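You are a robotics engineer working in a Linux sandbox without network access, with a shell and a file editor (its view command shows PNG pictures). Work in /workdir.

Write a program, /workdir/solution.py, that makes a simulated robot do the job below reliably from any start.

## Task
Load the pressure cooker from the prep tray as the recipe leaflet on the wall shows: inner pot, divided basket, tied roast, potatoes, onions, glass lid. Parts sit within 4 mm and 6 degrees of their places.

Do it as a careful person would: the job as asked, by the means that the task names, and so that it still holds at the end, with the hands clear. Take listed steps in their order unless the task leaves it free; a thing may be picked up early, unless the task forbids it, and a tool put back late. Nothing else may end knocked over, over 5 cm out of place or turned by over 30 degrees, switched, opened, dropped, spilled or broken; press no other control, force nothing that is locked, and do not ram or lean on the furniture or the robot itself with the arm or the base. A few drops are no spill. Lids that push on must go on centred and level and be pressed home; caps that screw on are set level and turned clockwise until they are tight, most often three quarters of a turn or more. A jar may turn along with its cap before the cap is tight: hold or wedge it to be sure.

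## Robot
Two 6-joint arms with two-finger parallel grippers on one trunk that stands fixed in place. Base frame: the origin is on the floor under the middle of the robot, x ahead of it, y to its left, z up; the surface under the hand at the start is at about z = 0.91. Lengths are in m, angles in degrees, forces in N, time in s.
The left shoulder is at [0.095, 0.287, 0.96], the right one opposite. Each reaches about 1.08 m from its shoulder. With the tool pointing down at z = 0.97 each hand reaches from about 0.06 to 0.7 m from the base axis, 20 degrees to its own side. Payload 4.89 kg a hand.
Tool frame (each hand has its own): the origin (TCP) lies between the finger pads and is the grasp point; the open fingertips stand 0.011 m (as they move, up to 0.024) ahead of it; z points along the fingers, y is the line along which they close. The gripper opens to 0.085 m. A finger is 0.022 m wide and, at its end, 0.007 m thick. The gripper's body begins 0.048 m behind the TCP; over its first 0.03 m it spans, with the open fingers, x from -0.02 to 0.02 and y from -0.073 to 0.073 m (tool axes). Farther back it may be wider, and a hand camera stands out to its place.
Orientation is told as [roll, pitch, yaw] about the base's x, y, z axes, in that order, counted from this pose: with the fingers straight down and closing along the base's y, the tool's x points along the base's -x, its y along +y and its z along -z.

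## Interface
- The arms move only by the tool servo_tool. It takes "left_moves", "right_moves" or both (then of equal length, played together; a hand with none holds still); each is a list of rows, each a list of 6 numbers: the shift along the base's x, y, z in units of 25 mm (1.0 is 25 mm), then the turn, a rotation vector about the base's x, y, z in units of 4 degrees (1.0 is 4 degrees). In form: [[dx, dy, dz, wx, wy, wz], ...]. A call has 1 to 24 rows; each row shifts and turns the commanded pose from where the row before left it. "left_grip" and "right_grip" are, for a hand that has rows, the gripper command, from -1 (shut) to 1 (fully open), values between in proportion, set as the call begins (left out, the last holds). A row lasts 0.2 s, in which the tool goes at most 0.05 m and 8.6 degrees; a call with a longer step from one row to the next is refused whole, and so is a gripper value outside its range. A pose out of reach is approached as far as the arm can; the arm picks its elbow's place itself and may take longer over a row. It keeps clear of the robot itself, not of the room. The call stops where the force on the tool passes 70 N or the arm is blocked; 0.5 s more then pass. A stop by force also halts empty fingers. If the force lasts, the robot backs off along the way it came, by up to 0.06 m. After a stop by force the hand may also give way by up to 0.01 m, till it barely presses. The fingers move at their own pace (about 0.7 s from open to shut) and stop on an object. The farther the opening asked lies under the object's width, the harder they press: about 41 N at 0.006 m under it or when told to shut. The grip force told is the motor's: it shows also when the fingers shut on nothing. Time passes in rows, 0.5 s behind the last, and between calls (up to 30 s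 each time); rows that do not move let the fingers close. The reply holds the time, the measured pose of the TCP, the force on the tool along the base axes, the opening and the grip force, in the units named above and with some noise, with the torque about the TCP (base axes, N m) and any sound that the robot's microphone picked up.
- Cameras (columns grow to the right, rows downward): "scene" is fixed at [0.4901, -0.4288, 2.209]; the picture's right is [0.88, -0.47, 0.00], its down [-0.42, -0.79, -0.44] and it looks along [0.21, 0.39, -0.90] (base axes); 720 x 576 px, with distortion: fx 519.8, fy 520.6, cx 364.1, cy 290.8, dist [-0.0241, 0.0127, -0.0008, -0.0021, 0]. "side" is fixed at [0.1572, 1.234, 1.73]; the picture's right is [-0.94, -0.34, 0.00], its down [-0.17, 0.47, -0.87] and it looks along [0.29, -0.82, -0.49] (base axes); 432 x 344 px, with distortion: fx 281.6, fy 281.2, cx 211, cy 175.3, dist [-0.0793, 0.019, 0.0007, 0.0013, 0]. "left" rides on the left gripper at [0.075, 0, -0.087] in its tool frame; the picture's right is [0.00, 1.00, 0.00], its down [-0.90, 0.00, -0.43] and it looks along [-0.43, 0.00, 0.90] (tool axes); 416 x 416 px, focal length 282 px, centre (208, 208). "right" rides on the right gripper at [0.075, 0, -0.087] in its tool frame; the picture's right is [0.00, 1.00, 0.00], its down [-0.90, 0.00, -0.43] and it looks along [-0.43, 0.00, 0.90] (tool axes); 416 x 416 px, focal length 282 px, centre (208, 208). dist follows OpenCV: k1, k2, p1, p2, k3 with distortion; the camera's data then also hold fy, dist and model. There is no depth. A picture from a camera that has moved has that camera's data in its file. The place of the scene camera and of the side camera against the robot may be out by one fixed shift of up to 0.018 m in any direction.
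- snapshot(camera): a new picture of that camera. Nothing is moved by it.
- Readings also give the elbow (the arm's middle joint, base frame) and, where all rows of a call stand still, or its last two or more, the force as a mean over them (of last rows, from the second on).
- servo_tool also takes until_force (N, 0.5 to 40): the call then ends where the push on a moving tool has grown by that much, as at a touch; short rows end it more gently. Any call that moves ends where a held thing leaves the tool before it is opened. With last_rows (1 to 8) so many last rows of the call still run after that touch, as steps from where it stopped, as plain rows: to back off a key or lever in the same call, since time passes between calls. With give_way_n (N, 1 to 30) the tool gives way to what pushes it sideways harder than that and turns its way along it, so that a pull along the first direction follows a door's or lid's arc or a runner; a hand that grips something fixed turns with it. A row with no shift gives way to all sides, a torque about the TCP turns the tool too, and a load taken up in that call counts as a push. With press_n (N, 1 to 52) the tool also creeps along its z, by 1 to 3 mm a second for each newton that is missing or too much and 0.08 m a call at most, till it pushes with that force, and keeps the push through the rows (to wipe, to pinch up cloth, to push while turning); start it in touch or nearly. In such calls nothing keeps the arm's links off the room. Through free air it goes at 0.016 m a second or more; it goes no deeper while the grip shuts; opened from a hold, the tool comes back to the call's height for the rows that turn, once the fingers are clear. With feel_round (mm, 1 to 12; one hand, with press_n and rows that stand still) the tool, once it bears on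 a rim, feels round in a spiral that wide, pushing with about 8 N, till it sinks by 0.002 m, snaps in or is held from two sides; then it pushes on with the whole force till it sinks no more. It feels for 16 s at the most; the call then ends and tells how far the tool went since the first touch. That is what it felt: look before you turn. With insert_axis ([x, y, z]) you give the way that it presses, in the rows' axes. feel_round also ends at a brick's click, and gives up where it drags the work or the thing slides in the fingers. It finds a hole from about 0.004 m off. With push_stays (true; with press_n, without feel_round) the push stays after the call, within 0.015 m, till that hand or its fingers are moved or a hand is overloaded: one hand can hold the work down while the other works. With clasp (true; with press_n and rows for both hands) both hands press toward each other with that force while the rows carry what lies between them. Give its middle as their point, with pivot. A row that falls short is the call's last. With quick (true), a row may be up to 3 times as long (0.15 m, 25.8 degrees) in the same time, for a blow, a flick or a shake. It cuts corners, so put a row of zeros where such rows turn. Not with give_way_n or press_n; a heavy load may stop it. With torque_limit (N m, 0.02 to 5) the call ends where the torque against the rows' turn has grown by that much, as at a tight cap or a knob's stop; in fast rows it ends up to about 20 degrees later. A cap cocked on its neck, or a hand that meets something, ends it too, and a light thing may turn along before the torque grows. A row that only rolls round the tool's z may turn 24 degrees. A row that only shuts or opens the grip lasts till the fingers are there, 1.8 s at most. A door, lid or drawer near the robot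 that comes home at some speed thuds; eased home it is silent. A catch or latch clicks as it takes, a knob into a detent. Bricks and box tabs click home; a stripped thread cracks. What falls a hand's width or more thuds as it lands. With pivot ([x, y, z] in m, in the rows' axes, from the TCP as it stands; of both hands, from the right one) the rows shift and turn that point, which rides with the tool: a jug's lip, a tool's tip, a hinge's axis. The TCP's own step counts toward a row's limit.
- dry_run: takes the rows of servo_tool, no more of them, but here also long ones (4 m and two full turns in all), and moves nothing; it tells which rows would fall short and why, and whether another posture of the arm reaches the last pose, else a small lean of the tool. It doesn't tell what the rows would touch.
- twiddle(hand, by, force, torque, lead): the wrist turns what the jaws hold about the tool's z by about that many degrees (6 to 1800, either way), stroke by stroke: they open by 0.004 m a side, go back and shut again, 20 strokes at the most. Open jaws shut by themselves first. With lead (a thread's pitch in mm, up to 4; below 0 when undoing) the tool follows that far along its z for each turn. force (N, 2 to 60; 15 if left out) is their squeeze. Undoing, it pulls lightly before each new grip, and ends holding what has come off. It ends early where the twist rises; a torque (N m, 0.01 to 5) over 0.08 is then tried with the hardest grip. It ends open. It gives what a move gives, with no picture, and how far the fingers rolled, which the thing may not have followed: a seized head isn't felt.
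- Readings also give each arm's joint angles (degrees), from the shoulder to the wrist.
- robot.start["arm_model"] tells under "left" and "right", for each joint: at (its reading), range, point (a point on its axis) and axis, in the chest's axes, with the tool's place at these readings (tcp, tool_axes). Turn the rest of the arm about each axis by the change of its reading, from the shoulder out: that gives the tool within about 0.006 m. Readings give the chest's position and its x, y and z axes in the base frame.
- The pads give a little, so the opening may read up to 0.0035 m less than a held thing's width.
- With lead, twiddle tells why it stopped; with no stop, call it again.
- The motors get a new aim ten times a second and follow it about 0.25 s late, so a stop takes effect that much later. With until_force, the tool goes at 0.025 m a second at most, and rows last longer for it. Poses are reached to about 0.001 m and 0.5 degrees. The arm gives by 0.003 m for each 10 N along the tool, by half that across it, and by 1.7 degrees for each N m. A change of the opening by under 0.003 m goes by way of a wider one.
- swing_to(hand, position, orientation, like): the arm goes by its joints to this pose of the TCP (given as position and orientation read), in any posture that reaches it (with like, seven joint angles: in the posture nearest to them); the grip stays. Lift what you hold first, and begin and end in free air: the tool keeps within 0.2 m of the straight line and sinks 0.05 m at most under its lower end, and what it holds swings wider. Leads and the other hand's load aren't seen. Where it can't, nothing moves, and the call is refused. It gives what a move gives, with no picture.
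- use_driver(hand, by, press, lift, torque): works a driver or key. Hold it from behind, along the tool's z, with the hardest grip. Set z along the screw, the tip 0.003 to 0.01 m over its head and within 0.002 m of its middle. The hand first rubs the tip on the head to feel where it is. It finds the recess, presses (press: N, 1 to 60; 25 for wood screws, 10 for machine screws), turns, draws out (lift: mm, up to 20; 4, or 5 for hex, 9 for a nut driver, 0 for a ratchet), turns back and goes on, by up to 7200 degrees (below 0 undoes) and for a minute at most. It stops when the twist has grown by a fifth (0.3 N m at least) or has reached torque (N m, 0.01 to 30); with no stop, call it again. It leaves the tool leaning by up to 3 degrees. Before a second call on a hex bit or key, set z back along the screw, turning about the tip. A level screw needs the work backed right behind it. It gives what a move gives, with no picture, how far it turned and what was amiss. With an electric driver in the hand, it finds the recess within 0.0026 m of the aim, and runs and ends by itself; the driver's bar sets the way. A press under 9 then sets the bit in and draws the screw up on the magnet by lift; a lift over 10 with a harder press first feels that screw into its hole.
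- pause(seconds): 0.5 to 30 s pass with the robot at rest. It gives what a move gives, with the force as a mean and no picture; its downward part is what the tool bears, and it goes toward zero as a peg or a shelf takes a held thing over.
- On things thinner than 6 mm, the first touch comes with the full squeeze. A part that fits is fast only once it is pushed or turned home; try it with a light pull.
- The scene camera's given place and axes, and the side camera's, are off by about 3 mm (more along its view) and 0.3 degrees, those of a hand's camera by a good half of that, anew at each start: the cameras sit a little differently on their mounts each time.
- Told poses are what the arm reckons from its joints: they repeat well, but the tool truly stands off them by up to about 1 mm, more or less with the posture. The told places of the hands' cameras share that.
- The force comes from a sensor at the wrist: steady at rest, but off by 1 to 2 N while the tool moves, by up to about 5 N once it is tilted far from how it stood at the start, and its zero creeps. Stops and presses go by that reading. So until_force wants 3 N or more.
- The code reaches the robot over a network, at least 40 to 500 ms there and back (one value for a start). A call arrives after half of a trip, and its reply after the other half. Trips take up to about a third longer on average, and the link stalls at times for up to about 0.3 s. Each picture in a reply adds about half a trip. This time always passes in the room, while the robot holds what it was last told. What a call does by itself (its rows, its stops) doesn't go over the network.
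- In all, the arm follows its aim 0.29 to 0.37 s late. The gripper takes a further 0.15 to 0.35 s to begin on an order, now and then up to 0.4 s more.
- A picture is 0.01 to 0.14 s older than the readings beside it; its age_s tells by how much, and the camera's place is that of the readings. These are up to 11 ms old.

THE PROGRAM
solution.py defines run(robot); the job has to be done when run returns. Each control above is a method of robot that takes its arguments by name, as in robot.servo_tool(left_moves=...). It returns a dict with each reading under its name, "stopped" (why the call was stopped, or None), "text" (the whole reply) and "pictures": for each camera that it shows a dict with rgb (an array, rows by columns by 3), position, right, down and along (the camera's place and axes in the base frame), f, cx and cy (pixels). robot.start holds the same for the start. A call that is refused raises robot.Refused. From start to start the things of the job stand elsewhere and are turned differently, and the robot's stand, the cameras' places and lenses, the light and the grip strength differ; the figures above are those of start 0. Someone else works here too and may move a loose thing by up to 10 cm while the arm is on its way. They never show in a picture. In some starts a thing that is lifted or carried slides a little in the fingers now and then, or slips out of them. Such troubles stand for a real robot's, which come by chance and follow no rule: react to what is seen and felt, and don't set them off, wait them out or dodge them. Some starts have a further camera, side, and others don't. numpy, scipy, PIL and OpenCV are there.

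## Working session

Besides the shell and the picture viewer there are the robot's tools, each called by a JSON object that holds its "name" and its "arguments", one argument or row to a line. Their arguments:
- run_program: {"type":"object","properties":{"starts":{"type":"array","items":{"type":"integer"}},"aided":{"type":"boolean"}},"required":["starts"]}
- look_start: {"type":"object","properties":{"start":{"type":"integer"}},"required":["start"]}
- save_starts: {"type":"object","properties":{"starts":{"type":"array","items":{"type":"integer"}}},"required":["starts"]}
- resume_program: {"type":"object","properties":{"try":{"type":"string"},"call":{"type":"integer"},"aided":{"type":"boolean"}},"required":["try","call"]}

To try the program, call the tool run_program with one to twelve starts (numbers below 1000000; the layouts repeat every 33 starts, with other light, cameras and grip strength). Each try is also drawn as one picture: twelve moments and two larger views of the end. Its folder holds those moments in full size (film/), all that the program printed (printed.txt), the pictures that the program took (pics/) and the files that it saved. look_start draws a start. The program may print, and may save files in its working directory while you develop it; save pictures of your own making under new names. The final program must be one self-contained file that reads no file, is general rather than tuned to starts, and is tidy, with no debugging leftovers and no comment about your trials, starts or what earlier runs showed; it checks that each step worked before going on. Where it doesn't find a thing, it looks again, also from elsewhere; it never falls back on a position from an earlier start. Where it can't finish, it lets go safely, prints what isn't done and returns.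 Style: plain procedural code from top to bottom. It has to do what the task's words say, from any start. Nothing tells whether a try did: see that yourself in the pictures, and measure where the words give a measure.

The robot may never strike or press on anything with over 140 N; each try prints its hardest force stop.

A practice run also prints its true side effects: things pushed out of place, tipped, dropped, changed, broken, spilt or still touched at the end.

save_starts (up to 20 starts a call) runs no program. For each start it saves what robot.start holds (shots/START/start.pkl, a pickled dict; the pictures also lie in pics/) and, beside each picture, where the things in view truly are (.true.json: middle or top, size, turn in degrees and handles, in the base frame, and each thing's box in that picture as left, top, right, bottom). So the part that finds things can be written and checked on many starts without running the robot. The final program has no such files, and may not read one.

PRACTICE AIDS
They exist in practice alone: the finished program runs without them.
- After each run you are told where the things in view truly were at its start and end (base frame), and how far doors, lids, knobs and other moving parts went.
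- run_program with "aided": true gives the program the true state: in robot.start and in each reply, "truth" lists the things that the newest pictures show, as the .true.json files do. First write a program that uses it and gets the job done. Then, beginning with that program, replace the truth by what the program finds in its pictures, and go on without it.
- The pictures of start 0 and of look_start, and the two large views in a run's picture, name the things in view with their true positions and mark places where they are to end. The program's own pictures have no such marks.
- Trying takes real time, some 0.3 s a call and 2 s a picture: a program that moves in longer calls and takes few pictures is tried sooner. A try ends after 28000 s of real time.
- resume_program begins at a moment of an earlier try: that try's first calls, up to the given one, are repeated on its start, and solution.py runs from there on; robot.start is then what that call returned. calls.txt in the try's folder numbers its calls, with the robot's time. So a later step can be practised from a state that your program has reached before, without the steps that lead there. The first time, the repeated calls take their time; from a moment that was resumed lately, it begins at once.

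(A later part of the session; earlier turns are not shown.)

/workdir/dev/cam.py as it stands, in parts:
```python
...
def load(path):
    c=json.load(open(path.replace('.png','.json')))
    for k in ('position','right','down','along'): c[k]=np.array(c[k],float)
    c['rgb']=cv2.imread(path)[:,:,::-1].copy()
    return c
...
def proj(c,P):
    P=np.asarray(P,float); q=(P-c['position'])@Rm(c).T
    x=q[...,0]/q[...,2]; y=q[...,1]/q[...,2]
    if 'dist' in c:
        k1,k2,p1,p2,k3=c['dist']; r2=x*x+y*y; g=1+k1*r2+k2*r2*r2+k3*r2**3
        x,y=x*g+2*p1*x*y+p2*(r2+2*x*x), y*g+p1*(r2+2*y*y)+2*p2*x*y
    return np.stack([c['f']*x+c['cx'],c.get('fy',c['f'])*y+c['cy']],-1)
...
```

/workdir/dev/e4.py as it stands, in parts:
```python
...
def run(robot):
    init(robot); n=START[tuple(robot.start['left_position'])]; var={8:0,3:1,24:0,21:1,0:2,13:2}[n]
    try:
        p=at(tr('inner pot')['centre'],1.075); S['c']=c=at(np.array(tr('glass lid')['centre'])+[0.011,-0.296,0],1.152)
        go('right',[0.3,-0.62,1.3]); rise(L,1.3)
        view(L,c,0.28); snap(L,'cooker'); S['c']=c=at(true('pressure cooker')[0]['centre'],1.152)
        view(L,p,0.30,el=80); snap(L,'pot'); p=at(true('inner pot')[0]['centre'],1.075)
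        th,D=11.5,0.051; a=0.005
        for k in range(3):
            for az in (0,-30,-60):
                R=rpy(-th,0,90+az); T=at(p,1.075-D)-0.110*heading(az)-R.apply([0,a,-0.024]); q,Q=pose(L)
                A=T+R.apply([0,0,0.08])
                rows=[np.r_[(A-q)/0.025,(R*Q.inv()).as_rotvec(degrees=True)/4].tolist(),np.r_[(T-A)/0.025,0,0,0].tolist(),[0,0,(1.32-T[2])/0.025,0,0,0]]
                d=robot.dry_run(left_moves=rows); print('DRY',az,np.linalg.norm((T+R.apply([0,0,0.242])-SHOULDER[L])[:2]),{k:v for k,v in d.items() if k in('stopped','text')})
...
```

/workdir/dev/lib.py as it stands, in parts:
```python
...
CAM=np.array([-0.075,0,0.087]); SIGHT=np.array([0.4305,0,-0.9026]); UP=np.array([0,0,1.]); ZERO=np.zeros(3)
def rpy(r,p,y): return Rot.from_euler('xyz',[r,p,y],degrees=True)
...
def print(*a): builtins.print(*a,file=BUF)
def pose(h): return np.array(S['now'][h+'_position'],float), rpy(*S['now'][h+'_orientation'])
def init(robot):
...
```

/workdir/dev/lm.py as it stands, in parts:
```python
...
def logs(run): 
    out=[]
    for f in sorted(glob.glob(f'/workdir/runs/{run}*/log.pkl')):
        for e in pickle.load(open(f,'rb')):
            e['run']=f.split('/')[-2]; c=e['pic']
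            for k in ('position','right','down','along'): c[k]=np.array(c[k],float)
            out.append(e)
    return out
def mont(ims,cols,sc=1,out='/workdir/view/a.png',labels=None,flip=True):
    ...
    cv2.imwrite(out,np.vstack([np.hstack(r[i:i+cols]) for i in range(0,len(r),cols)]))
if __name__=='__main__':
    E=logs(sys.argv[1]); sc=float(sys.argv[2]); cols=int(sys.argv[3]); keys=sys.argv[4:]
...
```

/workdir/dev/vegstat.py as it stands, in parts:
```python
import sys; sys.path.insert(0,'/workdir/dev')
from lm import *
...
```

```bash
cd /workdir; cat > dev/stat.py <<'E'
import sys; sys.path.insert(0,'/workdir/dev')
from lm import *
from lib import rpy,heading,Rot,CAM
def hand(c):
    ex=np.array([0.9026,0,0.4305]); M=np.array([c['down'],c['right'],c['along']]).T@np.array([ex,[0,1,0],[0.4305,0,-0.9026]])
    R=Rot.from_matrix(M); return c['position']-R.apply(CAM),R
if __name__=='__main__':
  E=logs(sys.argv[1]); last=None; pre,name=sys.argv[2:4]
  C={e['run']:np.array([t for t in e['truth'] if t['name']=='pressure cooker'][0]['centre'])*[1,1,0] for e in E if e['tag']=='cooker'}
  for e in E:
    if e['tag'].split()[0]==pre and e['tag'].split()[-1] in sys.argv[4:]:
        p,R=hand(e['pic']); v=[t for t in e['truth'] if t['name']==name]
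        if not v: continue
        v=min(v,key=lambda t:np.linalg.norm(t['centre']-p))
        if e['run']!=last: print('\n',e['run'][9:],end=' '); last=e['run']
        k=e['tag'].split()[-1]; I=lambda a:str(np.round(np.array(a)*1000).astype(int).tolist()).replace(' ','')
        print('|',k,I(R.inv().apply(v['centre']-p)) if k in('shut','held') else I(v['centre']-C[e['run']]),'t%d'%v['tilt'],('y%d'%v['yaw'] if k=='placed' else 'p%d'%round(R.as_euler('xyz',degrees=True)[1])),('z%.3f'%p[2] if k=='in' else ''),end=' ')
E
mv dev/stat.py dev/st.py; python3 dev/st.py 011 roast 'tied roast' shut held low in placed; python3 dev/st.py 011 basket 'roasting basket' held over in placed;  python3 dev/st.py 011 lid 'glass lid' shut held over in placed; python3 dev/lm.py 011_start4 0.75 4 'lid' 'lid pre' 'lid held' 'lid in' 'lid placed' 'roast in' 'roast held'
```

```text
 10 | shut [32,-1,-28] t0 p-22  | held [32,0,-28] t0 p-22  | low [5,-2,1136] t22 p0  | in [5,-2,1089] t22 p0 z1.117 | placed [-13,1,1042] t0 y177  
 13 | shut [32,0,-28] t0 p-22  | held [33,0,-29] t0 p-22  | low [4,1,1136] t22 p0  | in [5,1,1089] t22 p0 z1.118 | placed [-12,0,1042] t0 y-2  
 17 | shut [31,1,-28] t0 p-22  | held [32,1,-28] t0 p-22  | low [3,0,1135] t22 p0  | in [3,1,1089] t22 p0 z1.117 | placed [-17,0,1042] t0 y-4  
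 21 | shut [33,0,-29] t0 p-22  | held [32,0,-29] t0 p-22  | low [-2,1,1135] t22 p0  | in [-5,1,1082] t35 p0 z1.117 | placed [-21,3,1042] t0 y1  
 27 | shut [33,-1,-28] t0 p-22  | held [33,0,-28] t0 p-22  | low [6,0,1135] t22 p0  | in [6,0,1090] t22 p0 z1.118 | placed [-13,-4,1042] t0 y-2  
 3 | shut [32,0,-30] t0 p-22  | held [33,-1,-30] t0 p-22  | low [-1,1,1135] t23 p0  | in [-1,0,1087] t23 p0 z1.117 | placed [-18,3,1042] t0 y-3  
 31 | shut [33,0,-27] t0 p-22  | held [34,0,-27] t0 p-22  | low [3,1,1135] t22 p0  | in [4,1,1060] t21 p0 z1.087 | placed [-1,1,1042] t0 y-3  
 4 | shut [34,0,-28] t0 p-22  | held [34,0,-28] t0 p-22  | low [5,0,1134] t22 p0  | in [5,0,1089] t22 p0 z1.118 | placed [-12,3,1042] t0 y0  
 6 | shut [32,0,-28] t0 p-22  | held [32,0,-28] t0 p-22  | low [-3,0,1135] t22 p0  | in [-2,0,1089] t22 p0 z1.117 | placed [-20,3,1042] t0 y-3  
 10 | held [1,90,-76] t2 p0  | held [1,90,-77] t3 p0  | over [-1,-1,1254] t3 p0  | in [2,0,1070] t4 p0 z1.150 | placed [1,-1,1065] t0 y88  
 13 | held [0,90,-77] t2 p0  | held [1,90,-77] t2 p0  | over [-1,1,1255] t3 p0  | in [4,1,1069] t3 p0 z1.149 | placed [2,0,1065] t0 y87  
 17 | held [-1,-88,-77] t3 p0  | held [0,-88,-80] t2 p0  | over [1,2,1254] t2 p0  | in [4,1,1070] t4 p0 z1.152 | placed [0,0,1065] t0 y-92  
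 21 | held [1,-90,-77] t3 p0  | held [1,-89,-77] t3 p0  | over [-11,0,1254] t9 p0  | in [2,-1,1096] t5 p0 z1.177 | placed [-6,1,1065] t0 y-91  
 27 | held [1,89,-77] t1 p0  | held [1,89,-78] t1 p0  | over [-1,0,1255] t1 p0  | in [3,0,1068] t3 p0 z1.149 | placed [2,0,1065] t0 y-92  
 3 | held [0,-89,-78] t1 p0  | held [-1,-89,-78] t1 p0  | over [-8,-1,1254] t6 p0  | in [3,0,1089] t4 p0 z1.172 | placed [-5,0,1065] t0 y88  
 31 | held [2,-89,-77] t1 p0  | held [2,-89,-79] t1 p0  | over [0,-1,1255] t2 p0  | in [3,0,1068] t4 p0 z1.151 | placed [1,0,1065] t0 y-92  
 4 | held [0,90,-77] t1 p0  | held [0,90,-78] t1 p0  | over [-1,1,1255] t1 p0  | in [3,1,1068] t3 p0 z1.150 | placed [1,0,1065] t0 y-92  
 6 | held [1,89,-73] t1 p0  | held [1,88,-82] t2 p0  | over [-10,-1,1255] t7 p0  | in [2,-1,1105] t5 p0 z1.191 | placed [-5,0,1065] t0 y-92  
 10 | shut [-4,-1,-29] t0 p-25  | held [-4,-1,-29] t0 p-25  | held [-4,-1,-29] t0 p-25  | over [-1,0,1215] t0 p-25  | in [1,0,1185] t0 p-25 z1.214 | placed [0,0,1184] t3 y-92  
 13 | shut [-5,1,-29] t0 p-25  | held [-6,1,-29] t0 p-25  | held [-5,0,-30] t0 p-25  | over [0,0,1214] t0 p-25  | in [0,0,1185] t1 p-25 z1.214 | placed [0,0,1184] t2 y-92  
 17 | shut [-7,1,-28] t0 p-25  | held [-6,2,-29] t0 p-25  | held [-7,2,-29] t0 p-25  | over [0,0,1214] t0 p-25  | in [0,0,1186] t0 p-25 z1.214 | placed [-1,0,1185] t3 y-93  
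 21 | shut [-5,0,-28] t0 p-25  | held [-6,-1,-28] t0 p-25  | held [-5,0,-29] t3 p-25  | over [0,-1,1214] t2 p-25  | in [0,1,1185] t3 p-25 z1.212 | placed [0,1,1185] t3 y-92  
 27 | shut [-6,0,-30] t0 p-25  | held [-6,0,-30] t0 p-25  | held [-5,0,-30] t0 p-25  | over [0,0,1214] t0 p-25  | in [-1,0,1185] t1 p-25 z1.215 | placed [-2,0,1184] t2 y-92  
 3 | shut [-5,0,-29] t0 p-25  | held [-5,0,-28] t0 p-25  | held [-4,-1,-30] t2 p-25  | over [-1,1,1215] t2 p-25  | in [0,0,1185] t2 p-25 z1.213 | placed [-1,0,1185] t3 y-92  
 31 | shut [-5,1,-29] t0 p-25  | held [-4,1,-28] t0 p-25  | held [-5,0,-29] t2 p-25  | over [0,1,1214] t1 p-25  | in [1,1,1185] t2 p-25 z1.214 | placed [0,1,1184] t3 y-92  
 4 | shut [-6,-1,-29] t0 p-25  | held [-6,-1,-30] t1 p-25  | held [-5,-1,-30] t3 p-25  | over [0,0,1214] t3 p-25  | in [-1,0,1185] t2 p-25 z1.214 | placed [-1,0,1184] t2 y-92  
 6 | shut [-5,0,-28] t0 p-25  | held [-6,0,-28] t0 p-25  | held [-6,0,-28] t0 p-25  | over [0,0,1215] t0 p-25  | in [0,0,1185] t1 p-25 z1.213 | placed [0,0,1184] t3 y-92  
```

View /workdir/view/a.png

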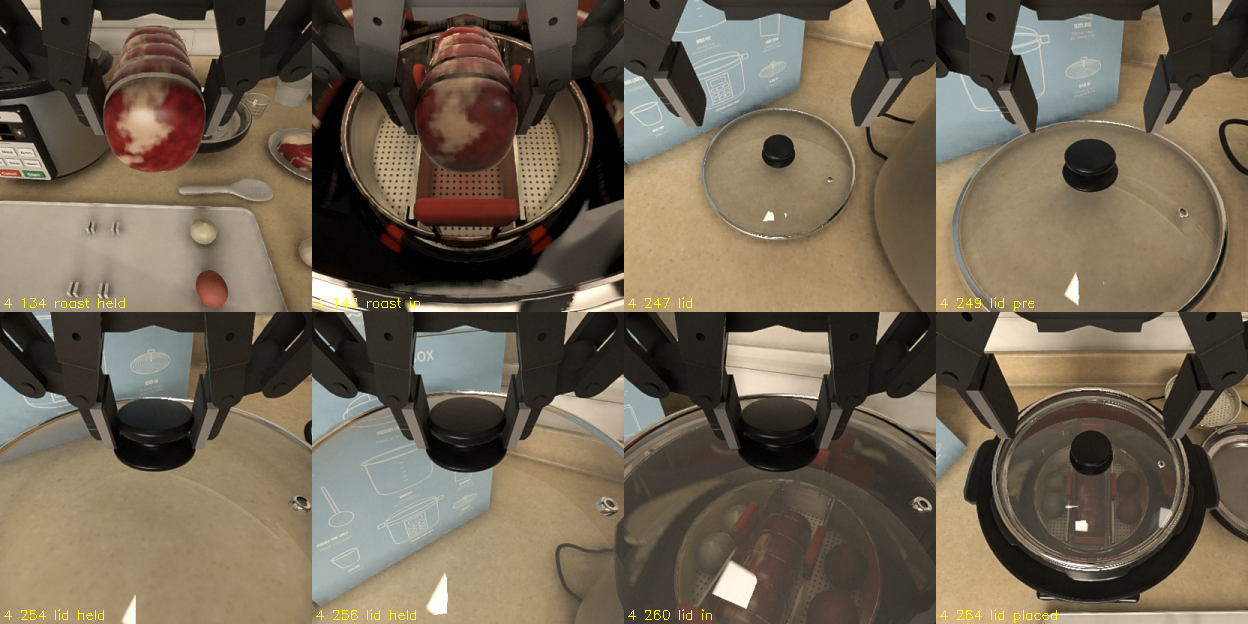

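```bash
cd /workdir; for s in 21 6 4; do awk '/basket held/{f=1} /RES basket/{f=0} f' runs/011_start$s/notes.txt | grep -e '^#' -e STOP | cut -c1-200 | tr -s ' '; echo; done; python3 dev/lm.py 011_start6 1 3 'basket over' 'basket in' 'basket placed'
```

```text
#66 over t 148.9 p [0.7042, 0.1132, 1.3138] o [-9.5, -0.4, 87.9] err [ 0.4 0.3 -0.5] F [-0.3, -0.2, -3.0] T [0.07, 0.26, -0.02] w 0.008 39.4 []
#68 in t 154.6 p [0.7259, 0.1129, 1.2169] o [0.1, 0.0, 88.2] err [0.1 0. 1. ] F [0.4, -0.3, -2.8] T [0.08, 0.3, 0.03] w 0.008 40.1 []
#69 in t 156.6 p [0.7324, 0.1127, 1.1947] o [2.9, 0.1, 88.2] err [ 0.1 -0.2 -0.7] F [1.0, 0.3, -2.8] T [-0.01, 0.38, 0.0] w 0.008 39.7 []
 STOP stopped in row 9 (left hand): the force on the tool changed by as much as was asked; the c
#70 in t 159.0 p [0.7321, 0.113, 1.1766] o [3.2, 0.1, 87.9] err [-0.2 0.1 31.2] F [-0.5, -0.2, -2.5] T [0.0, 0.35, -0.03] w 0.008 39.9 []
#73 open t 162.0 p [0.7331, 0.1129, 1.1796] o [3.0, 0.2, 88.0] err [ 1. -0.1 1. ] F [0.7, 0.5, -0.1] T [-0.07, 0.09, 0.01] w 0.0144 0.1 []

#65 over t 138.7 p [0.7565, 0.3134, 1.3221] o [8.6, 0.1, -92.1] err [ 0.3 -0.1 0.8] F [-0.3, 0.7, -3.2] T [-0.1, 0.24, -0.02] w 0.008 30.0 []
#67 in t 144.4 p [0.7768, 0.3133, 1.2213] o [0.1, 0.2, -92.1] err [-0.1 -0.2 0.4] F [0.2, 0.0, -2.9] T [0.02, 0.28, -0.01] w 0.008 29.7 []
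#68 in t 146.3 p [0.7836, 0.314, 1.2007] o [-2.9, -0.2, -92.1] err [-0.1 0.5 0.3] F [0.0, 0.2, -2.9] T [0.0, 0.23, 0.01] w 0.008 29.3 []
 STOP stopped in row 6 (left hand): the force on the tool changed by as much as was asked; the c
#69 in t 148.1 p [0.7833, 0.3132, 1.1897] o [-2.9, -0.2, -92.1] err [-0.4 -0.3 39.3] F [-1.2, 0.2, -2.7] T [-0.02, 0.19, -0.01] w 0.008 30.0 []
#72 open t 152.1 p [0.7836, 0.3133, 1.1915] o [-3.2, -0.2, -91.9] err [ 0.3 0.1 -0.2] F [0.1, 0.1, -0.3] T [-0.01, 0.04, 0.0] w 0.0148 0.1 []

#65 over t 133.6 p [0.6751, 0.3648, 1.3316] o [0.1, 0.0, -91.9] err [-0.7 0.7 0.1] F [-0.6, -0.3, -3.1] T [0.04, 0.2, 0.0] w 0.008 42.5 []
#67 in t 139.2 p [0.6755, 0.3643, 1.2165] o [0.1, 0.0, -91.9] err [-0.3 0.2 0. ] F [-0.3, 0.1, -2.5] T [-0.03, 0.23, -0.01] w 0.008 43.1 []
#68 in t 141.1 p [0.6828, 0.3641, 1.1967] o [-3.1, -0.5, -92.3] err [ 0.4 -0.1 0.7] F [-0.2, 0.6, -2.7] T [-0.08, 0.21, 0.0] w 0.008 42.5 []
 STOP stopped in row 18 (left hand): the force on the tool changed by as much as was asked; the 
#69 in t 145.3 p [0.6823, 0.3641, 1.1484] o [-2.5, 0.1, -91.7] err [-0.1 -0.1 2.4] F [-0.2, 0.1, -2.2] T [0.0, 0.12, 0.0] w 0.008 42.4 []
#72 open t 147.7 p [0.6821, 0.364, 1.1504] o [-3.0, 0.1, -92.2] err [-0.2 -0.1 0. ] F [-1.7, 0.3, 0.0] T [-0.05, 0.03, -0.01] w 0.0155 1.0 []
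```

View /workdir/view/a.png

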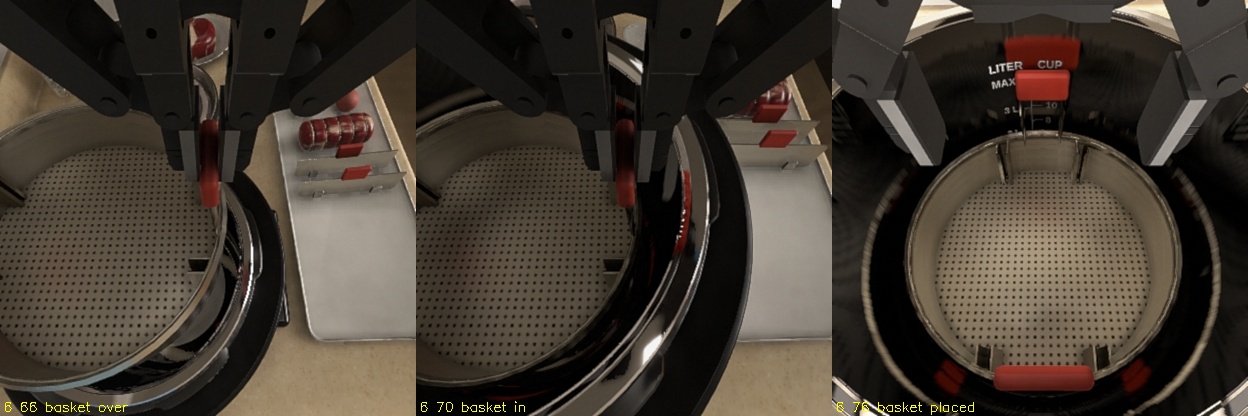

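```bash
cd /workdir; cat > dev/t1.py <<'E'
import sys; sys.path.insert(0,'/workdir/dev')
from st import *
from cam import proj
E=[e for e in logs('011_start4') if e['tag']=='survey']
ims=[]
for e in (E[1],E[3]):
    c=e['pic']; p,R=hand(c)
    im=cv2.resize(np.ascontiguousarray(c['rgb'][236:416,:,::-1]),None,fx=3,fy=3,interpolation=cv2.INTER_CUBIC)
    im=(255*(im/255.)**0.6).astype(np.uint8)
    for s in (1,-1):
        for x in (-.011,.011):
            for y in (.0425,.0495):
                for z in (-.011,0.0265):
                    u=proj(c,p+R.apply([x,s*y,z])); cv2.circle(im,(int((u[0]+.5)*3),int((u[1]-236+.5)*3)),2,(0,0,255),-1)
    ims.append(im[::-1,::-1])
cv2.imwrite('/workdir/view/a.png',np.vstack(ims))
import pickle
for s in range(8):
    d=pickle.load(open(f'/workdir/shots/{s}/start.pkl','rb'))
    for h in('left','right'):
        c=d['pictures'][h]; R=rpy(*d[h+'_orientation']); print(s,h,np.round(R.inv().apply(np.array(c['position'])-d[h+'_position']),4),np.round(R.inv().apply(c['along']),4),c['f'],c['cx'],d[h+'_gripper_width'],end=' | ')
    print()
E
python3 dev/t1.py
```

```text
0 left [-0.0743 -0.0001  0.0882] [ 0.4298 -0.0024 -0.9029] 282.4 208.0 0.0851 | 0 right [-0.0747 -0.0002  0.0872] [ 0.4303 -0.002  -0.9027] 282.4 208.0 0.0851 | 
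1 left [-0.0753 -0.001   0.0883] [ 0.4295  0.0006 -0.903 ] 282.4 208.0 0.0851 | 1 right [-0.0752 -0.0002  0.0868] [ 0.4302  0.0001 -0.9028] 282.4 208.0 0.0851 | 
2 left [-0.0742 -0.0002  0.088 ] [ 0.4312 -0.0014 -0.9023] 282.4 208.0 0.085 | 2 right [-0.0748 -0.0001  0.0871] [ 0.4308 -0.0016 -0.9024] 282.4 208.0 0.085 | 
3 left [-0.0759  0.0005  0.0883] [ 0.431  -0.0002 -0.9024] 282.4 208.0 0.0853 | 3 right [-0.0756  0.0004  0.0869] [ 0.4297  0.0002 -0.903 ] 282.4 208.0 0.0853 | 
4 left [-0.0755 -0.0001  0.0881] [ 0.4306 -0.0012 -0.9025] 282.4 208.0 0.0853 | 4 right [-0.0752 -0.0002  0.0869] [ 0.4306 -0.0007 -0.9026] 282.4 208.0 0.0853 | 
5 left [-0.0754  0.0005  0.088 ] [ 0.4304  0.0012 -0.9026] 282.4 208.0 0.0853 | 5 right [-0.0753  0.0001  0.0872] [ 0.4291  0.0009 -0.9033] 282.4 208.0 0.0853 | 
6 left [-0.0747 -0.0002  0.0878] [ 0.4291  0.0012 -0.9032] 282.4 208.0 0.0852 | 6 right [-0.075  -0.0002  0.0874] [ 0.4289  0.0017 -0.9034] 282.4 208.0 0.0852 | 
7 left [-0.0756 -0.0006  0.0876] [ 0.4306 -0.0009 -0.9026] 282.4 208.0 0.0851 | 7 right [-0.0751 -0.0002  0.0871] [ 0.4302 -0.0012 -0.9028] 282.4 208.0 0.0851 | 
```

View /workdir/view/a.png

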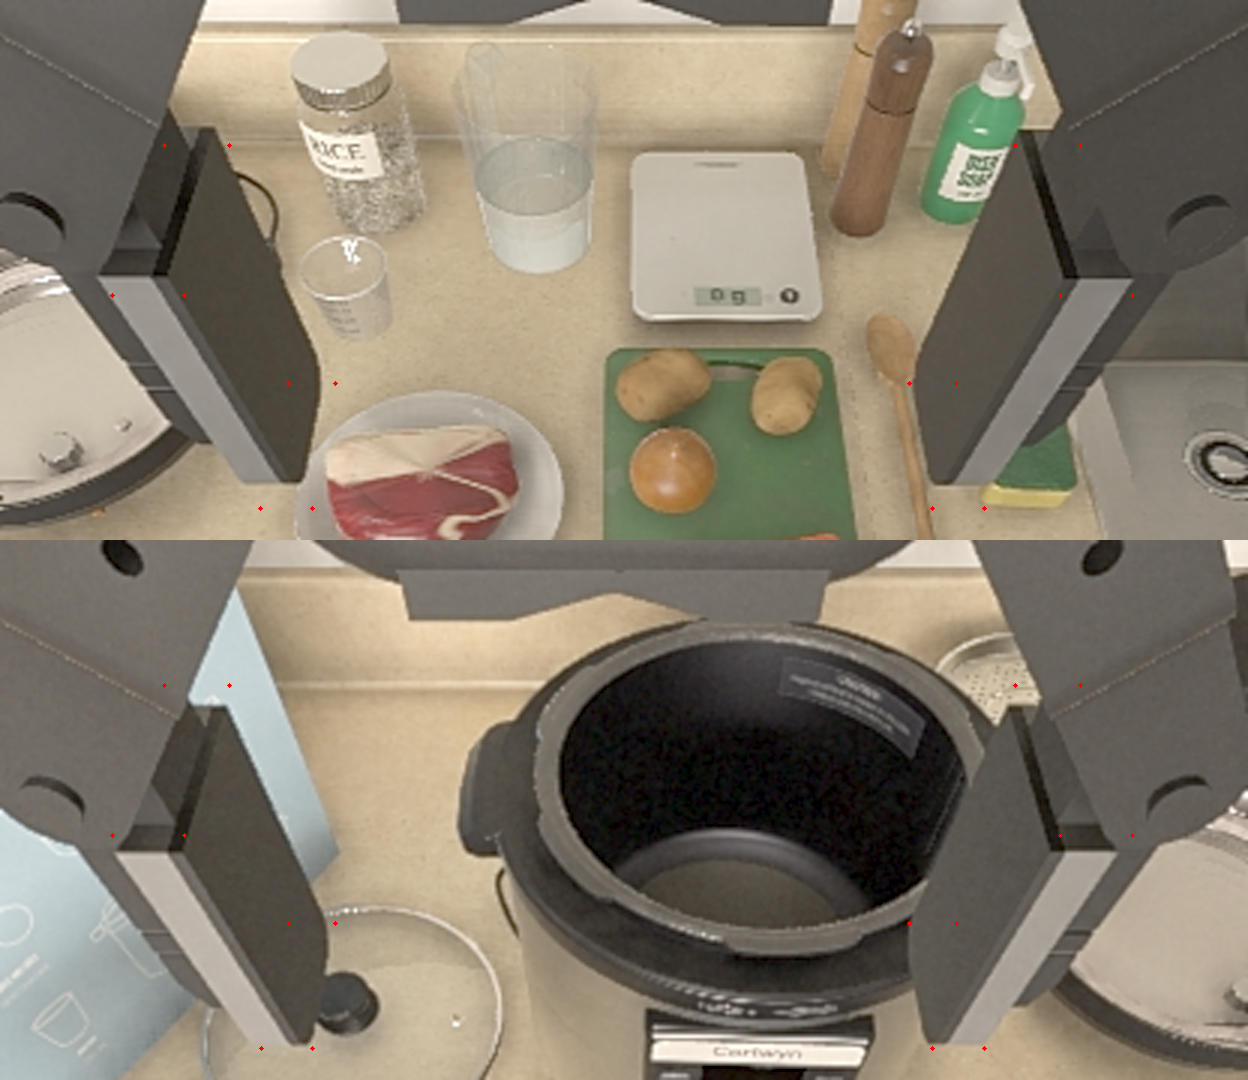

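```bash
cd /workdir; cat > dev/vis.py <<'E'
import itertools

import cv2
import numpy as np
from scipy.spatial.transform import Rotation


def rpy(roll, pitch, yaw):
    return Rotation.from_euler('xyz', [roll, pitch, yaw], degrees=True)


def tip_length(width):
    """How far the fingertips stand ahead of the TCP at this opening."""
    return 0.024 - 0.0572 * (1 - np.cos(np.arcsin((width / 2 - 0.005) / 0.0572)))


def project(view, points):
    local = (points - view['eye']) @ view['axes'].T
    return local[..., :2] / np.maximum(local[..., 2:], 1e-3) * view['f'] + view['centre']


def sample(image, pixels):
    """Interpolated values of an image at pixels of any shape; 0 outside of it."""
    flat = pixels.reshape(-1, 2).astype(np.float32)
    padded = np.resize(flat, (-(-len(flat) // 1024), 1024, 2))
    values = cv2.remap(image, padded, None, cv2.INTER_LINEAR).reshape(-1, *image.shape[2:])
    return values[:len(flat)].reshape(pixels.shape[:-1] + image.shape[2:])


def gripper_mask(view, tcp, turn, width):
    """1 where a hand camera sees past its own gripper, else 0."""
    half, tip = width / 2, -tip_length(width)
    finger = [(0.011, half + y, tip + z) for y in (0, 0.0135) for z in (0, 0.04)]
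    links = [(0.019, half + 0.002, tip + 0.043), (0.014, half + 0.014, tip + 0.03), (0.014, half + 0.033, tip + 0.047),
             (0.014, 0.066 + 0.24 * half, 0.06 + 0.55 * half), (0.019, 0.006, 0.08)]
    palm = [(0.015, y, z) for y in (-0.001, 0.033) for z in (0.046, 0.08)]
    free = np.ones(view['tones'].shape[:2], np.float32)
    for part, side in itertools.product((finger, links, palm), (1, -1)):
        corners = np.vstack([np.array(part) * [x, side, 1] for x in (1, -1)])
        cv2.fillConvexPoly(free, cv2.convexHull(project(view, tcp + turn.apply(corners)).astype(np.int32)), 0)
    return cv2.erode(free, np.ones((7, 7)), borderValue=0)


def make_view(picture, tcp, turn, width, mount):
    """A picture with its camera, as log brightness, redness and yellowness."""
    red, green, blue = np.log(picture['rgb'].astype(np.float32) + 10).transpose(2, 0, 1)
    view = {'eye': np.array(picture['position']) + turn.apply(mount), 'f': picture['f'], 'fields': {},
            'axes': np.array([picture['right'], picture['down'], picture['along']]),
            'centre': np.array([picture['cx'], picture['cy']]),
            'tones': np.dstack([(red + green + blue) / 3, red - green, green - blue])}
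    view['free'] = gripper_mask(view, tcp, turn, width)
    return view


def edge_field(view, cue, blur):
    """Contrast-normalised edges: 'dark', 'light' and 'red' tell the inner side, 'any' is a doubled angle."""
    if (cue, blur) not in view['fields']:
        weights = {'any': [1, 1.5, 1.5], 'dark': [1, 0, 0], 'light': [-1, 0, 0], 'red': [0, -1, 0]}[cue]
        tones = cv2.GaussianBlur(view['tones'] * np.float32(weights), (0, 0), blur)
        dv, du = np.gradient(tones, axis=(0, 1))
        power = (du ** 2 + dv ** 2).sum(2)
        if cue == 'any':
            field = np.dstack([(du ** 2 - dv ** 2).sum(2), 2 * (du * dv).sum(2)]) / np.sqrt(power + 1e-9)[..., None]
        else:
            field = np.dstack([du.sum(2), dv.sum(2)])
        level = np.sqrt(cv2.GaussianBlur(power, (0, 0), 2 + 2 * blur)) + 0.03 / blur
        view['fields'][cue, blur] = field / level[..., None]
    return view['fields'][cue, blur]


def outline(cue, length, width=None, corner=None, top=0.0, bottom=None, swell=0.0, shift=0.0, count=72):
    """A level circle (length is its radius) or rounded box (half sizes), swollen all round by swell."""
    width = length if width is None else width
    corner = width if corner is None else corner
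    angles = np.linspace(0, 2 * np.pi, 720, endpoint=False) + 1e-3
    normals = np.c_[np.cos(angles), np.sin(angles)]
    path = np.sign(normals) * [length - corner, width - corner] + corner * normals
    steps = np.linalg.norm(np.diff(path + swell * normals, axis=0, append=(path + swell * normals)[:1]), axis=1)
    spots = (np.arange(count) + 0.5) / count * steps.sum()
    x, y, nx, ny = (np.interp(spots, np.cumsum(steps) - steps, values, period=steps.sum()) for values in (*path.T, *normals.T))
    return {'cue': cue, 'points': np.c_[x + shift, y, np.full(count, top)], 'normals': np.c_[nx, ny, np.zeros(count)],
            'depth': 0.0 if bottom is None else top - bottom, 'swell': swell}


def trace(part, view, places, turns):
    """Pixels and outward picture normals of an outline for many poses at once."""
    eyes = np.einsum('cji,cj->ci', turns, view['eye'] - places)
    rays = part['points'] - eyes[:, None]
    rays[..., 2] -= part['depth'] * ((rays * part['normals']).sum(2) < 0)
    outward = np.cross(rays, np.cross(part['normals'], [0, 0, 1]))
    outward /= np.linalg.norm(outward, axis=2, keepdims=True)
    to_camera = (view['axes'] @ turns).transpose(0, 2, 1)
    local = (rays + part['swell'] * outward) @ to_camera
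    normals = (outward @ to_camera)[..., :2]
    pixels = local[..., :2] / np.maximum(local[..., 2:], 1e-3) * view['f'] + view['centre']
    return pixels, normals / np.linalg.norm(normals, axis=2, keepdims=True)


def match(model, views, poses, blur):
    """How well the model's outlines lie on edges, for rows of x, y, z, roll, pitch, yaw."""
    turns = Rotation.from_euler('xyz', poses[:, 3:], degrees=True).as_matrix()
    total, seen = np.zeros(len(poses)), np.zeros(len(poses))
    for view, part in itertools.product(views, model):
        near = (np.abs(project(view, poses[:, :3]) - view['centre']) < 1.3 * view['centre']).all(1)
        if not near.any():
            continue
        pixels, normals = trace(part, view, poses[near, :3], turns[near])
        if part['cue'] == 'any':
            normals = np.dstack([normals[..., 0] ** 2 - normals[..., 1] ** 2, 2 * normals[..., 0] * normals[..., 1]])
        free = sample(view['free'], pixels)
        total[near] += (free * (sample(edge_field(view, part['cue'], blur), pixels) * normals).sum(2)).sum(1)
        seen[near] += free.sum(1)
    return total / np.maximum(seen, 0.6 * sum(len(part['points']) for part in model))


def refine(model, views, pose, steps, blurs=(2.5, 1.3, 0.8)):
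    """Climb to the best match nearby; steps gives the first step of each free coordinate, 0 for a fixed one."""
    moves = np.array(list(itertools.product(*[(0, -step, step) if step else (0,) for step in steps])))
    pose = np.array(pose, float)
    for blur in blurs:
        for scale in (blur / 2.5, blur / 6) + (0.05,) * (blur == blurs[-1]):
            for _ in range(12):
                scores = match(model, views, pose + scale * moves, blur)
                if scores.argmax() == 0:
                    break
                pose += scale * moves[scores.argmax()]
    return pose, scores.max()


STRIP = ((0.0440, 0.0495), (-0.0040, 0.0255))


def mount_error(views, tcps, turns):
    """Where a camera truly sits against its told place, from the light side strips of the open finger pads."""
    (inner, outer), (low, high) = STRIP
    along, across = np.linspace(low, high - 0.002, 20), np.linspace(inner + 0.001, outer - 0.001, 12)
    edges = [(np.full(20, inner), along, (-1, 0)), (np.full(20, outer), along, (1, 0)), (across, np.full(12, high), (0, 1))]
    best = np.zeros(3)
    for blur, step, reach in ((2.0, 0.0008, 8), (0.8, 0.0002, 5)):
        shifts = best + step * np.array(list(itertools.product(range(-reach, reach + 1), repeat=3)))
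        scores = np.zeros(len(shifts))
        for view, tcp, turn in zip(views, tcps, turns):
            for (y, z, (ny, nz)), side in itertools.product(edges, (1, -1)):
                points = np.c_[np.full(len(y), -0.011), side * y, z]
                ends = project(view, tcp + turn.apply(points[[0, -1, 0]] + [[0, 0, 0], [0, 0, 0], [0, side * ny * 0.001, nz * 0.001]]))
                normal = (ends[1] - ends[0])[::-1] * [1, -1]
                normal *= np.sign(normal @ (ends[2] - ends[0])) / np.linalg.norm(normal)
                pixels = project(view, tcp + (points - shifts[:, None]) @ turn.as_matrix().T)
                scores += (sample(edge_field(view, 'light', blur), pixels) @ normal).sum(1)
        best = shifts[scores.argmax()]
    return best
E
cat > dev/h.py <<'E'
import sys; sys.path.insert(0,'/workdir/dev')
from lm import *
from vis import *
import vis,os
from st import hand
np.set_printoptions(precision=1,suppress=True,linewidth=200)
MF='/workdir/dev/mounts.pkl'
MOUNT=pickle.load(open(MF,'rb')) if os.path.exists(MF) else {}
WID={'survey':.085,'panel':.085,'cooker':.085,'pot':.085,'pot pre':.04,'pot shut':.013,'pot held':.013,'pot over':.013,'pot placed':.085,'basket':.085,'basket pre':.035,'basket placed':.085,'divider':.085,'divider pre':.03,'divider placed':.085,'roast':.085,'roast pre':.085,'roast placed':.085,'veg':.085,'veg pre':.062,'veg placed':.085,'lid':.085,'lid pre':.065,'lid placed':.085}
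def V(e,mount=True):
    p,R=hand(e['pic']); k=e['tag'].split()[0]
    w=e.get('width',WID.get(e['tag'],{'basket':.008,'divider':.008,'roast':.056,'veg':.045,'lid':.045}.get(k,0.013)))
    m=MOUNT.get((e['run'],e['cam']),np.zeros(3)) if mount else np.zeros(3)
    v=make_view(e['pic'],p,R,w,np.array(m)); v['tcp'],v['turn'],v['rgb']=p,R,e['pic']['rgb']; return v
def T(e,name,near=None):
    t=[x for x in e['truth'] if x['name']==name]
    if near is not None: t.sort(key=lambda x:np.linalg.norm(np.array(x['centre'])-near))
    return t
def draw(v,model,pose,sc=2,crop=None,g=0.7):
    im=cv2.resize((255*(v['rgb']/255.)**g*(0.6+0.4*v['free'][...,None])).astype(np.uint8),None,fx=sc,fy=sc,interpolation=cv2.INTER_CUBIC); A=[]
    for part in model:
        u,n=trace(part,v,pose[None,:3],rpy(*pose[3:]).as_matrix()[None]); A.append(u[0])
        for q in u[0]: cv2.circle(im,(int((q[0]+.5)*sc*4),int((q[1]+.5)*sc*4)),4,(0,255,0),-1,shift=2)
    if crop:
        A=np.vstack(A); c=np.clip(((A.max(0)+A.min(0))/2*sc).astype(int),crop//2,416*sc-crop//2); im=im[c[1]-crop//2:c[1]+crop//2,c[0]-crop//2:c[0]+crop//2]
    return im
E
cat > dev/t2.py <<'E'
from h import *
import time
E=logs('010')+logs('011'); out={}
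for run in sorted({e['run'] for e in E}):
    for cam in ('left','right'):
        vs=[V(e,False) for e in E if e['run']==run and e['cam']==cam and e['tag']=='survey']
        t=time.time(); m=mount_error(vs[:2],[v['tcp'] for v in vs],[v['turn'] for v in vs]); t=time.time()-t; out[run,cam]=m
        print(run[-7:] if cam=='left' else '',m*1000,np.abs(mount_error(vs[-1:],[vs[-1]['tcp']],[vs[-1]['turn']])-m).max().round(4)*1000,end=' ' if cam=='left' else '\n')
print(np.mean(list(out.values()),0)*1000,np.std(list(out.values()),0)*1000,t)
pickle.dump(out,open(MF,'wb'))
E
cd dev; python3 t2.py
```

```text
_start1 [ 1.  -0.4 -2. ] 0.0  [-2.4 -0.4  2. ] 0.2
_start2 [1.  1.4 0.2] 0.0  [-1.2  0.6  1.6] 0.0
_start3 [ 0.4 -2.2  0.2] 0.0  [-1.4 -0.6  2.6] 0.0
_start5 [-1.2  0.6  3. ] 0.2  [-1.2 -1.4  1.6] 0.0
_start6 [-1.   0.8  0.4] 0.0  [ 1.8 -1.  -3.8] 0.0
_start7 [ 0.6 -1.   1.8] 0.0  [-0.8 -0.2  1.8] 0.0
_start1 [ 1.  -0.4 -2. ] 0.0  [-2.4 -0.4  2. ] 0.2
start10 [ 0.8 -1.8  0.4] 0.0  [ 2.2  0.2 -3.6] 0.2
start13 [0.2 0.8 0.4] 0.0  [0.  0.2 0.2] 0.0
start17 [ 0.   0.8 -1.2] 0.0  [ 1.4 -0.4 -2.4] 0.0
start21 [-0.8  1.2 -3.4] 0.0  [-2.2 -0.4  1. ] 0.0
start24 [ 0.  -0.2  0.6] 0.2  [ 1.  -0.4 -1.6] 0.0
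start27 [ 1.  -0.4 -1. ] 0.0  [ 1.4  1.4 -2.4] 0.2
_start3 [ 0.4 -2.2  0. ] 0.2  [-1.4 -0.6  2.6] 0.0
start31 [-1.2  1.   0.6] 0.0  [ 2.4 -1.8 -2.8] 0.0
_start4 [ 0.8 -0.6  0.2] 0.0  [-0.2 -0.6 -3. ] 0.0
_start6 [-1.   0.8  0.4] 0.0  [ 1.8 -1.  -3.8] 0.0
_start8 [ 0.2 -0.8  0.4] 0.0  [ 0.2  1.2 -1.8] 0.0
[ 0.  -0.2 -0.3] [1.3 1.  2. ] 0.11473798751831055
```

```bash
cd /workdir/dev; cat > models.py <<'E'
GRIP = dict(length=0.0165, width=0.0015, corner=0.001, top=0.1275, bottom=0.1125, swell=0.0025, count=36)
MODELS = {
    'cooker': [outline('dark', 0.1151, count=120)],
    'pot': [outline('any', 0.121, top=-0.001, count=96), outline('any', 0.108, top=-0.004, count=48)],
    'basket': [outline('any', 0.097, top=0.068, count=96)] + [outline('red', **GRIP, shift=x) for x in (0.09, -0.09)],
    'divider': [outline('red', 0.0175, 0.0015, 0.001, top=0.0795, bottom=0.0565, swell=0.0025, count=48)],
    'roast': [outline('red', 0.0455, 0.0075, 0.006, top=0.003, bottom=-0.003, swell=0.022)],
    'potato': [outline('red', 0.002, swell=0.0205, count=48)],
    'onion': [outline('any', 0.001, swell=0.0218, count=48)],
    'lid': [outline('any', 0.122, top=0.007, count=96), outline('dark', 0.0195, top=0.046, bottom=0.027, swell=0.003, count=48)],
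}
E
python3 - <<'E'
s=open('vis.py').read()
s=s.replace("""    return {'cue': cue, 'points': np.c_[x + shift, y, np.full(count, top)], 'normals': np.c_[nx, ny, np.zeros(count)],
""","""    if shift:
        x, y, nx, ny = shift - y, x, -ny, nx
    return {'cue': cue, 'points': np.c_[x, y, np.full(count, top)], 'normals': np.c_[nx, ny, np.zeros(count)],
""")
open('vis.py','w').write(s)
E
cat >> h.py <<'E'
exec(open('/workdir/dev/models.py').read())
NAME=dict(cooker='pressure cooker',pot='inner pot',basket='roasting basket',divider='basket divider',roast='tied roast',potato='red potato',onion='white onion',lid='glass lid')
DZ=dict(cooker=0.121,pot=0.083,basket=-0.065,divider=-0.041,lid=-0.0245)
def wrap(a,p=360): return (a+p/2)%p-p/2
def tpose(kind,t):
    yaw=wrap(t['yaw']+(0 if kind=='roast' else 90),180) if kind in('basket','divider','roast') else 0
    return np.r_[np.array(t['centre'])+[0,0,DZ.get(kind,0)],0,0,yaw]
def target(e,kind):
    c=e['pic']; t=T(e,NAME[kind])
    if not t: return None
    def d(x):
        r=np.array(x['centre'])-c['position']; return np.linalg.norm(r-(r@c['along'])*c['along'])
    p,R=hand(c)
    if e['tag'].split()[-1] in('pre','held','shut','over'): d=lambda x:np.linalg.norm(np.array(x['centre'])-p+R.apply([0,0,0.06]))
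    t=min(t,key=d)
    return None if kind in('potato','onion') and e['tag']!='veg placed' and d(t)>0.04 else t
E
cat > t3.py <<'E'
from h import *
rng=np.random.default_rng(0)
E=logs(sys.argv[1]); ims=[]; lab=[]
for spec in sys.argv[2:]:
    kind,tag=spec.split(':'); tag=tag.replace('_',' '); res=[]; rec=[]
    for e in E:
        if e['tag']!=tag: continue
        t=target(e,kind)
        if t is None or (tag=='veg placed' and t['centre'][2]<1): continue
        v=V(e); p0=tpose(kind,t); yaw=kind in('basket','divider','roast')
        p,s=refine(MODELS[kind],[v],p0+np.r_[rng.uniform(-.002,.002,2),0,0,0,yaw*rng.uniform(-3,3)],[.003,.003,0,0,0,3*yaw])
        res.append(np.r_[(p-p0)[:2]*1000,(p-p0)[5],s]); rec.append((v,p,e))
    r=np.array(res); print(f'{spec:24s} n={len(r)} mean',r[:,:3].mean(0),'sd',r[:,:3].std(0),'max',abs(r[:,:3]).max(0),'score %.2f..%.2f'%(r[:,3].min(),r[:,3].max()))
    k=np.linalg.norm(r[:,:2],axis=1).argmax(); v,p,e=rec[k]
    ims.append(draw(v,MODELS[kind],p,1 if kind in('cooker','pot','basket','lid') else 2,312 if kind not in('cooker','pot','basket','lid') else None)); lab.append(e['run'][9:]+' '+spec)
    ims[-1]=cv2.resize(ims[-1],(312,312),interpolation=cv2.INTER_AREA)
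mont(ims,4,1,labels=lab)
E
time python3 t3.py 011 cooker:cooker pot:pot pot:pot_pre pot:pot_placed basket:basket basket:basket_pre basket:basket_placed basket:veg_placed divider:divider divider:divider_pre roast:roast roast:roast_pre roast:roast_placed potato:veg potato:veg_pre potato:veg_placed onion:veg onion:veg_pre onion:veg_placed lid:lid
```

```text
cooker:cooker            n=12 mean [7.9 7.7 0. ] sd [ 7.2 13.   0. ] max [15.  19.8  0. ] score 0.10..0.22
pot:pot                  n=12 mean [-0.5 -0.4  0. ] sd [0.9 0.7 0. ] max [2.  1.5 0. ] score 0.89..1.15
pot:pot_pre              n=13 mean [ 0.8 -0.1  0. ] sd [0.7 0.7 0. ] max [2.2 1.1 0. ] score 0.54..0.89
pot:pot_placed           n=33 mean [ 0.  -0.1  0. ] sd [0.8 0.9 0. ] max [1.8 1.9 0. ] score 0.00..1.50
basket:basket            n=11 mean [-0.3  0.1  5.2] sd [ 2.5  3.4 14. ] max [ 7.  10.6 35. ] score 0.08..0.70
basket:basket_pre        n=13 mean [0.6 1.1 0.1] sd [3.3 2.6 3.2] max [8.2 7.  6.1] score 0.02..0.65
basket:basket_placed     n=9 mean [ 1.2 -0.2  2.4] sd [1.5 0.8 5.6] max [ 3.9  1.3 13.4] score 0.61..0.80
basket:veg_placed        n=36 mean [ 1.1 -0.1 -0.6] sd [1.6 1.2 5.5] max [ 4.2  2.6 13.6] score 0.55..0.81
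divider:divider          n=18 mean [-0.4  0.5  0.3] sd [0.9 2.3 0.7] max [2.  3.3 1.7] score 0.46..0.64
divider:divider_pre      n=18 mean [-1.4 -0.1  0.8] sd [1.2 2.6 2.5] max [ 3.6  3.9 10.1] score 0.26..0.64
roast:roast              n=9 mean [3.1 0.9 0.6] sd [1.1 4.3 5.1] max [ 4.3 10.7 13.1] score 0.16..0.36
roast:roast_pre          n=9 mean [ 6.9 -7.8  6.8] sd [ 1.8 10.   6.4] max [ 9.2 20.4 14. ] score 0.33..0.43
roast:roast_placed       n=9 mean [ 3.5 -5.3 -0.9] sd [3.7 6.3 4.8] max [12.8 10.1 14.5] score 0.22..0.40
potato:veg               n=22 mean [ 0.4 -0.8  0. ] sd [3.5 3.5 0. ] max [5.8 5.6 0. ] score 0.36..0.54
potato:veg_pre           n=22 mean [ 1.8 -0.1  0. ] sd [3.2 3.3 0. ] max [6.  5.3 0. ] score 0.33..0.49
potato:veg_placed        n=36 mean [-0.6  2.8  0. ] sd [4.4 3.7 0. ] max [ 8.2 11.1  0. ] score 0.24..0.57
onion:veg                n=22 mean [-2.6  0.3  0. ] sd [1.1 1.3 0. ] max [4.1 2.8 0. ] score 0.42..0.63
onion:veg_pre            n=22 mean [-3.  0.  0.] sd [0.9 1.2 0. ] max [4.4 3.4 0. ] score 0.38..0.65
onion:veg_placed         n=18 mean [-0.8 -0.4  0. ] sd [0.8 1.2 0. ] max [2.4 4.1 0. ] score 0.54..0.95
lid:lid                  n=9 mean [2.2 0.7 0. ] sd [2.4 1.6 0. ] max [5.2 3.1 0. ] score 0.43..0.73
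real	0m18.596s
user	0m18.094s
sys	0m0.693s
```

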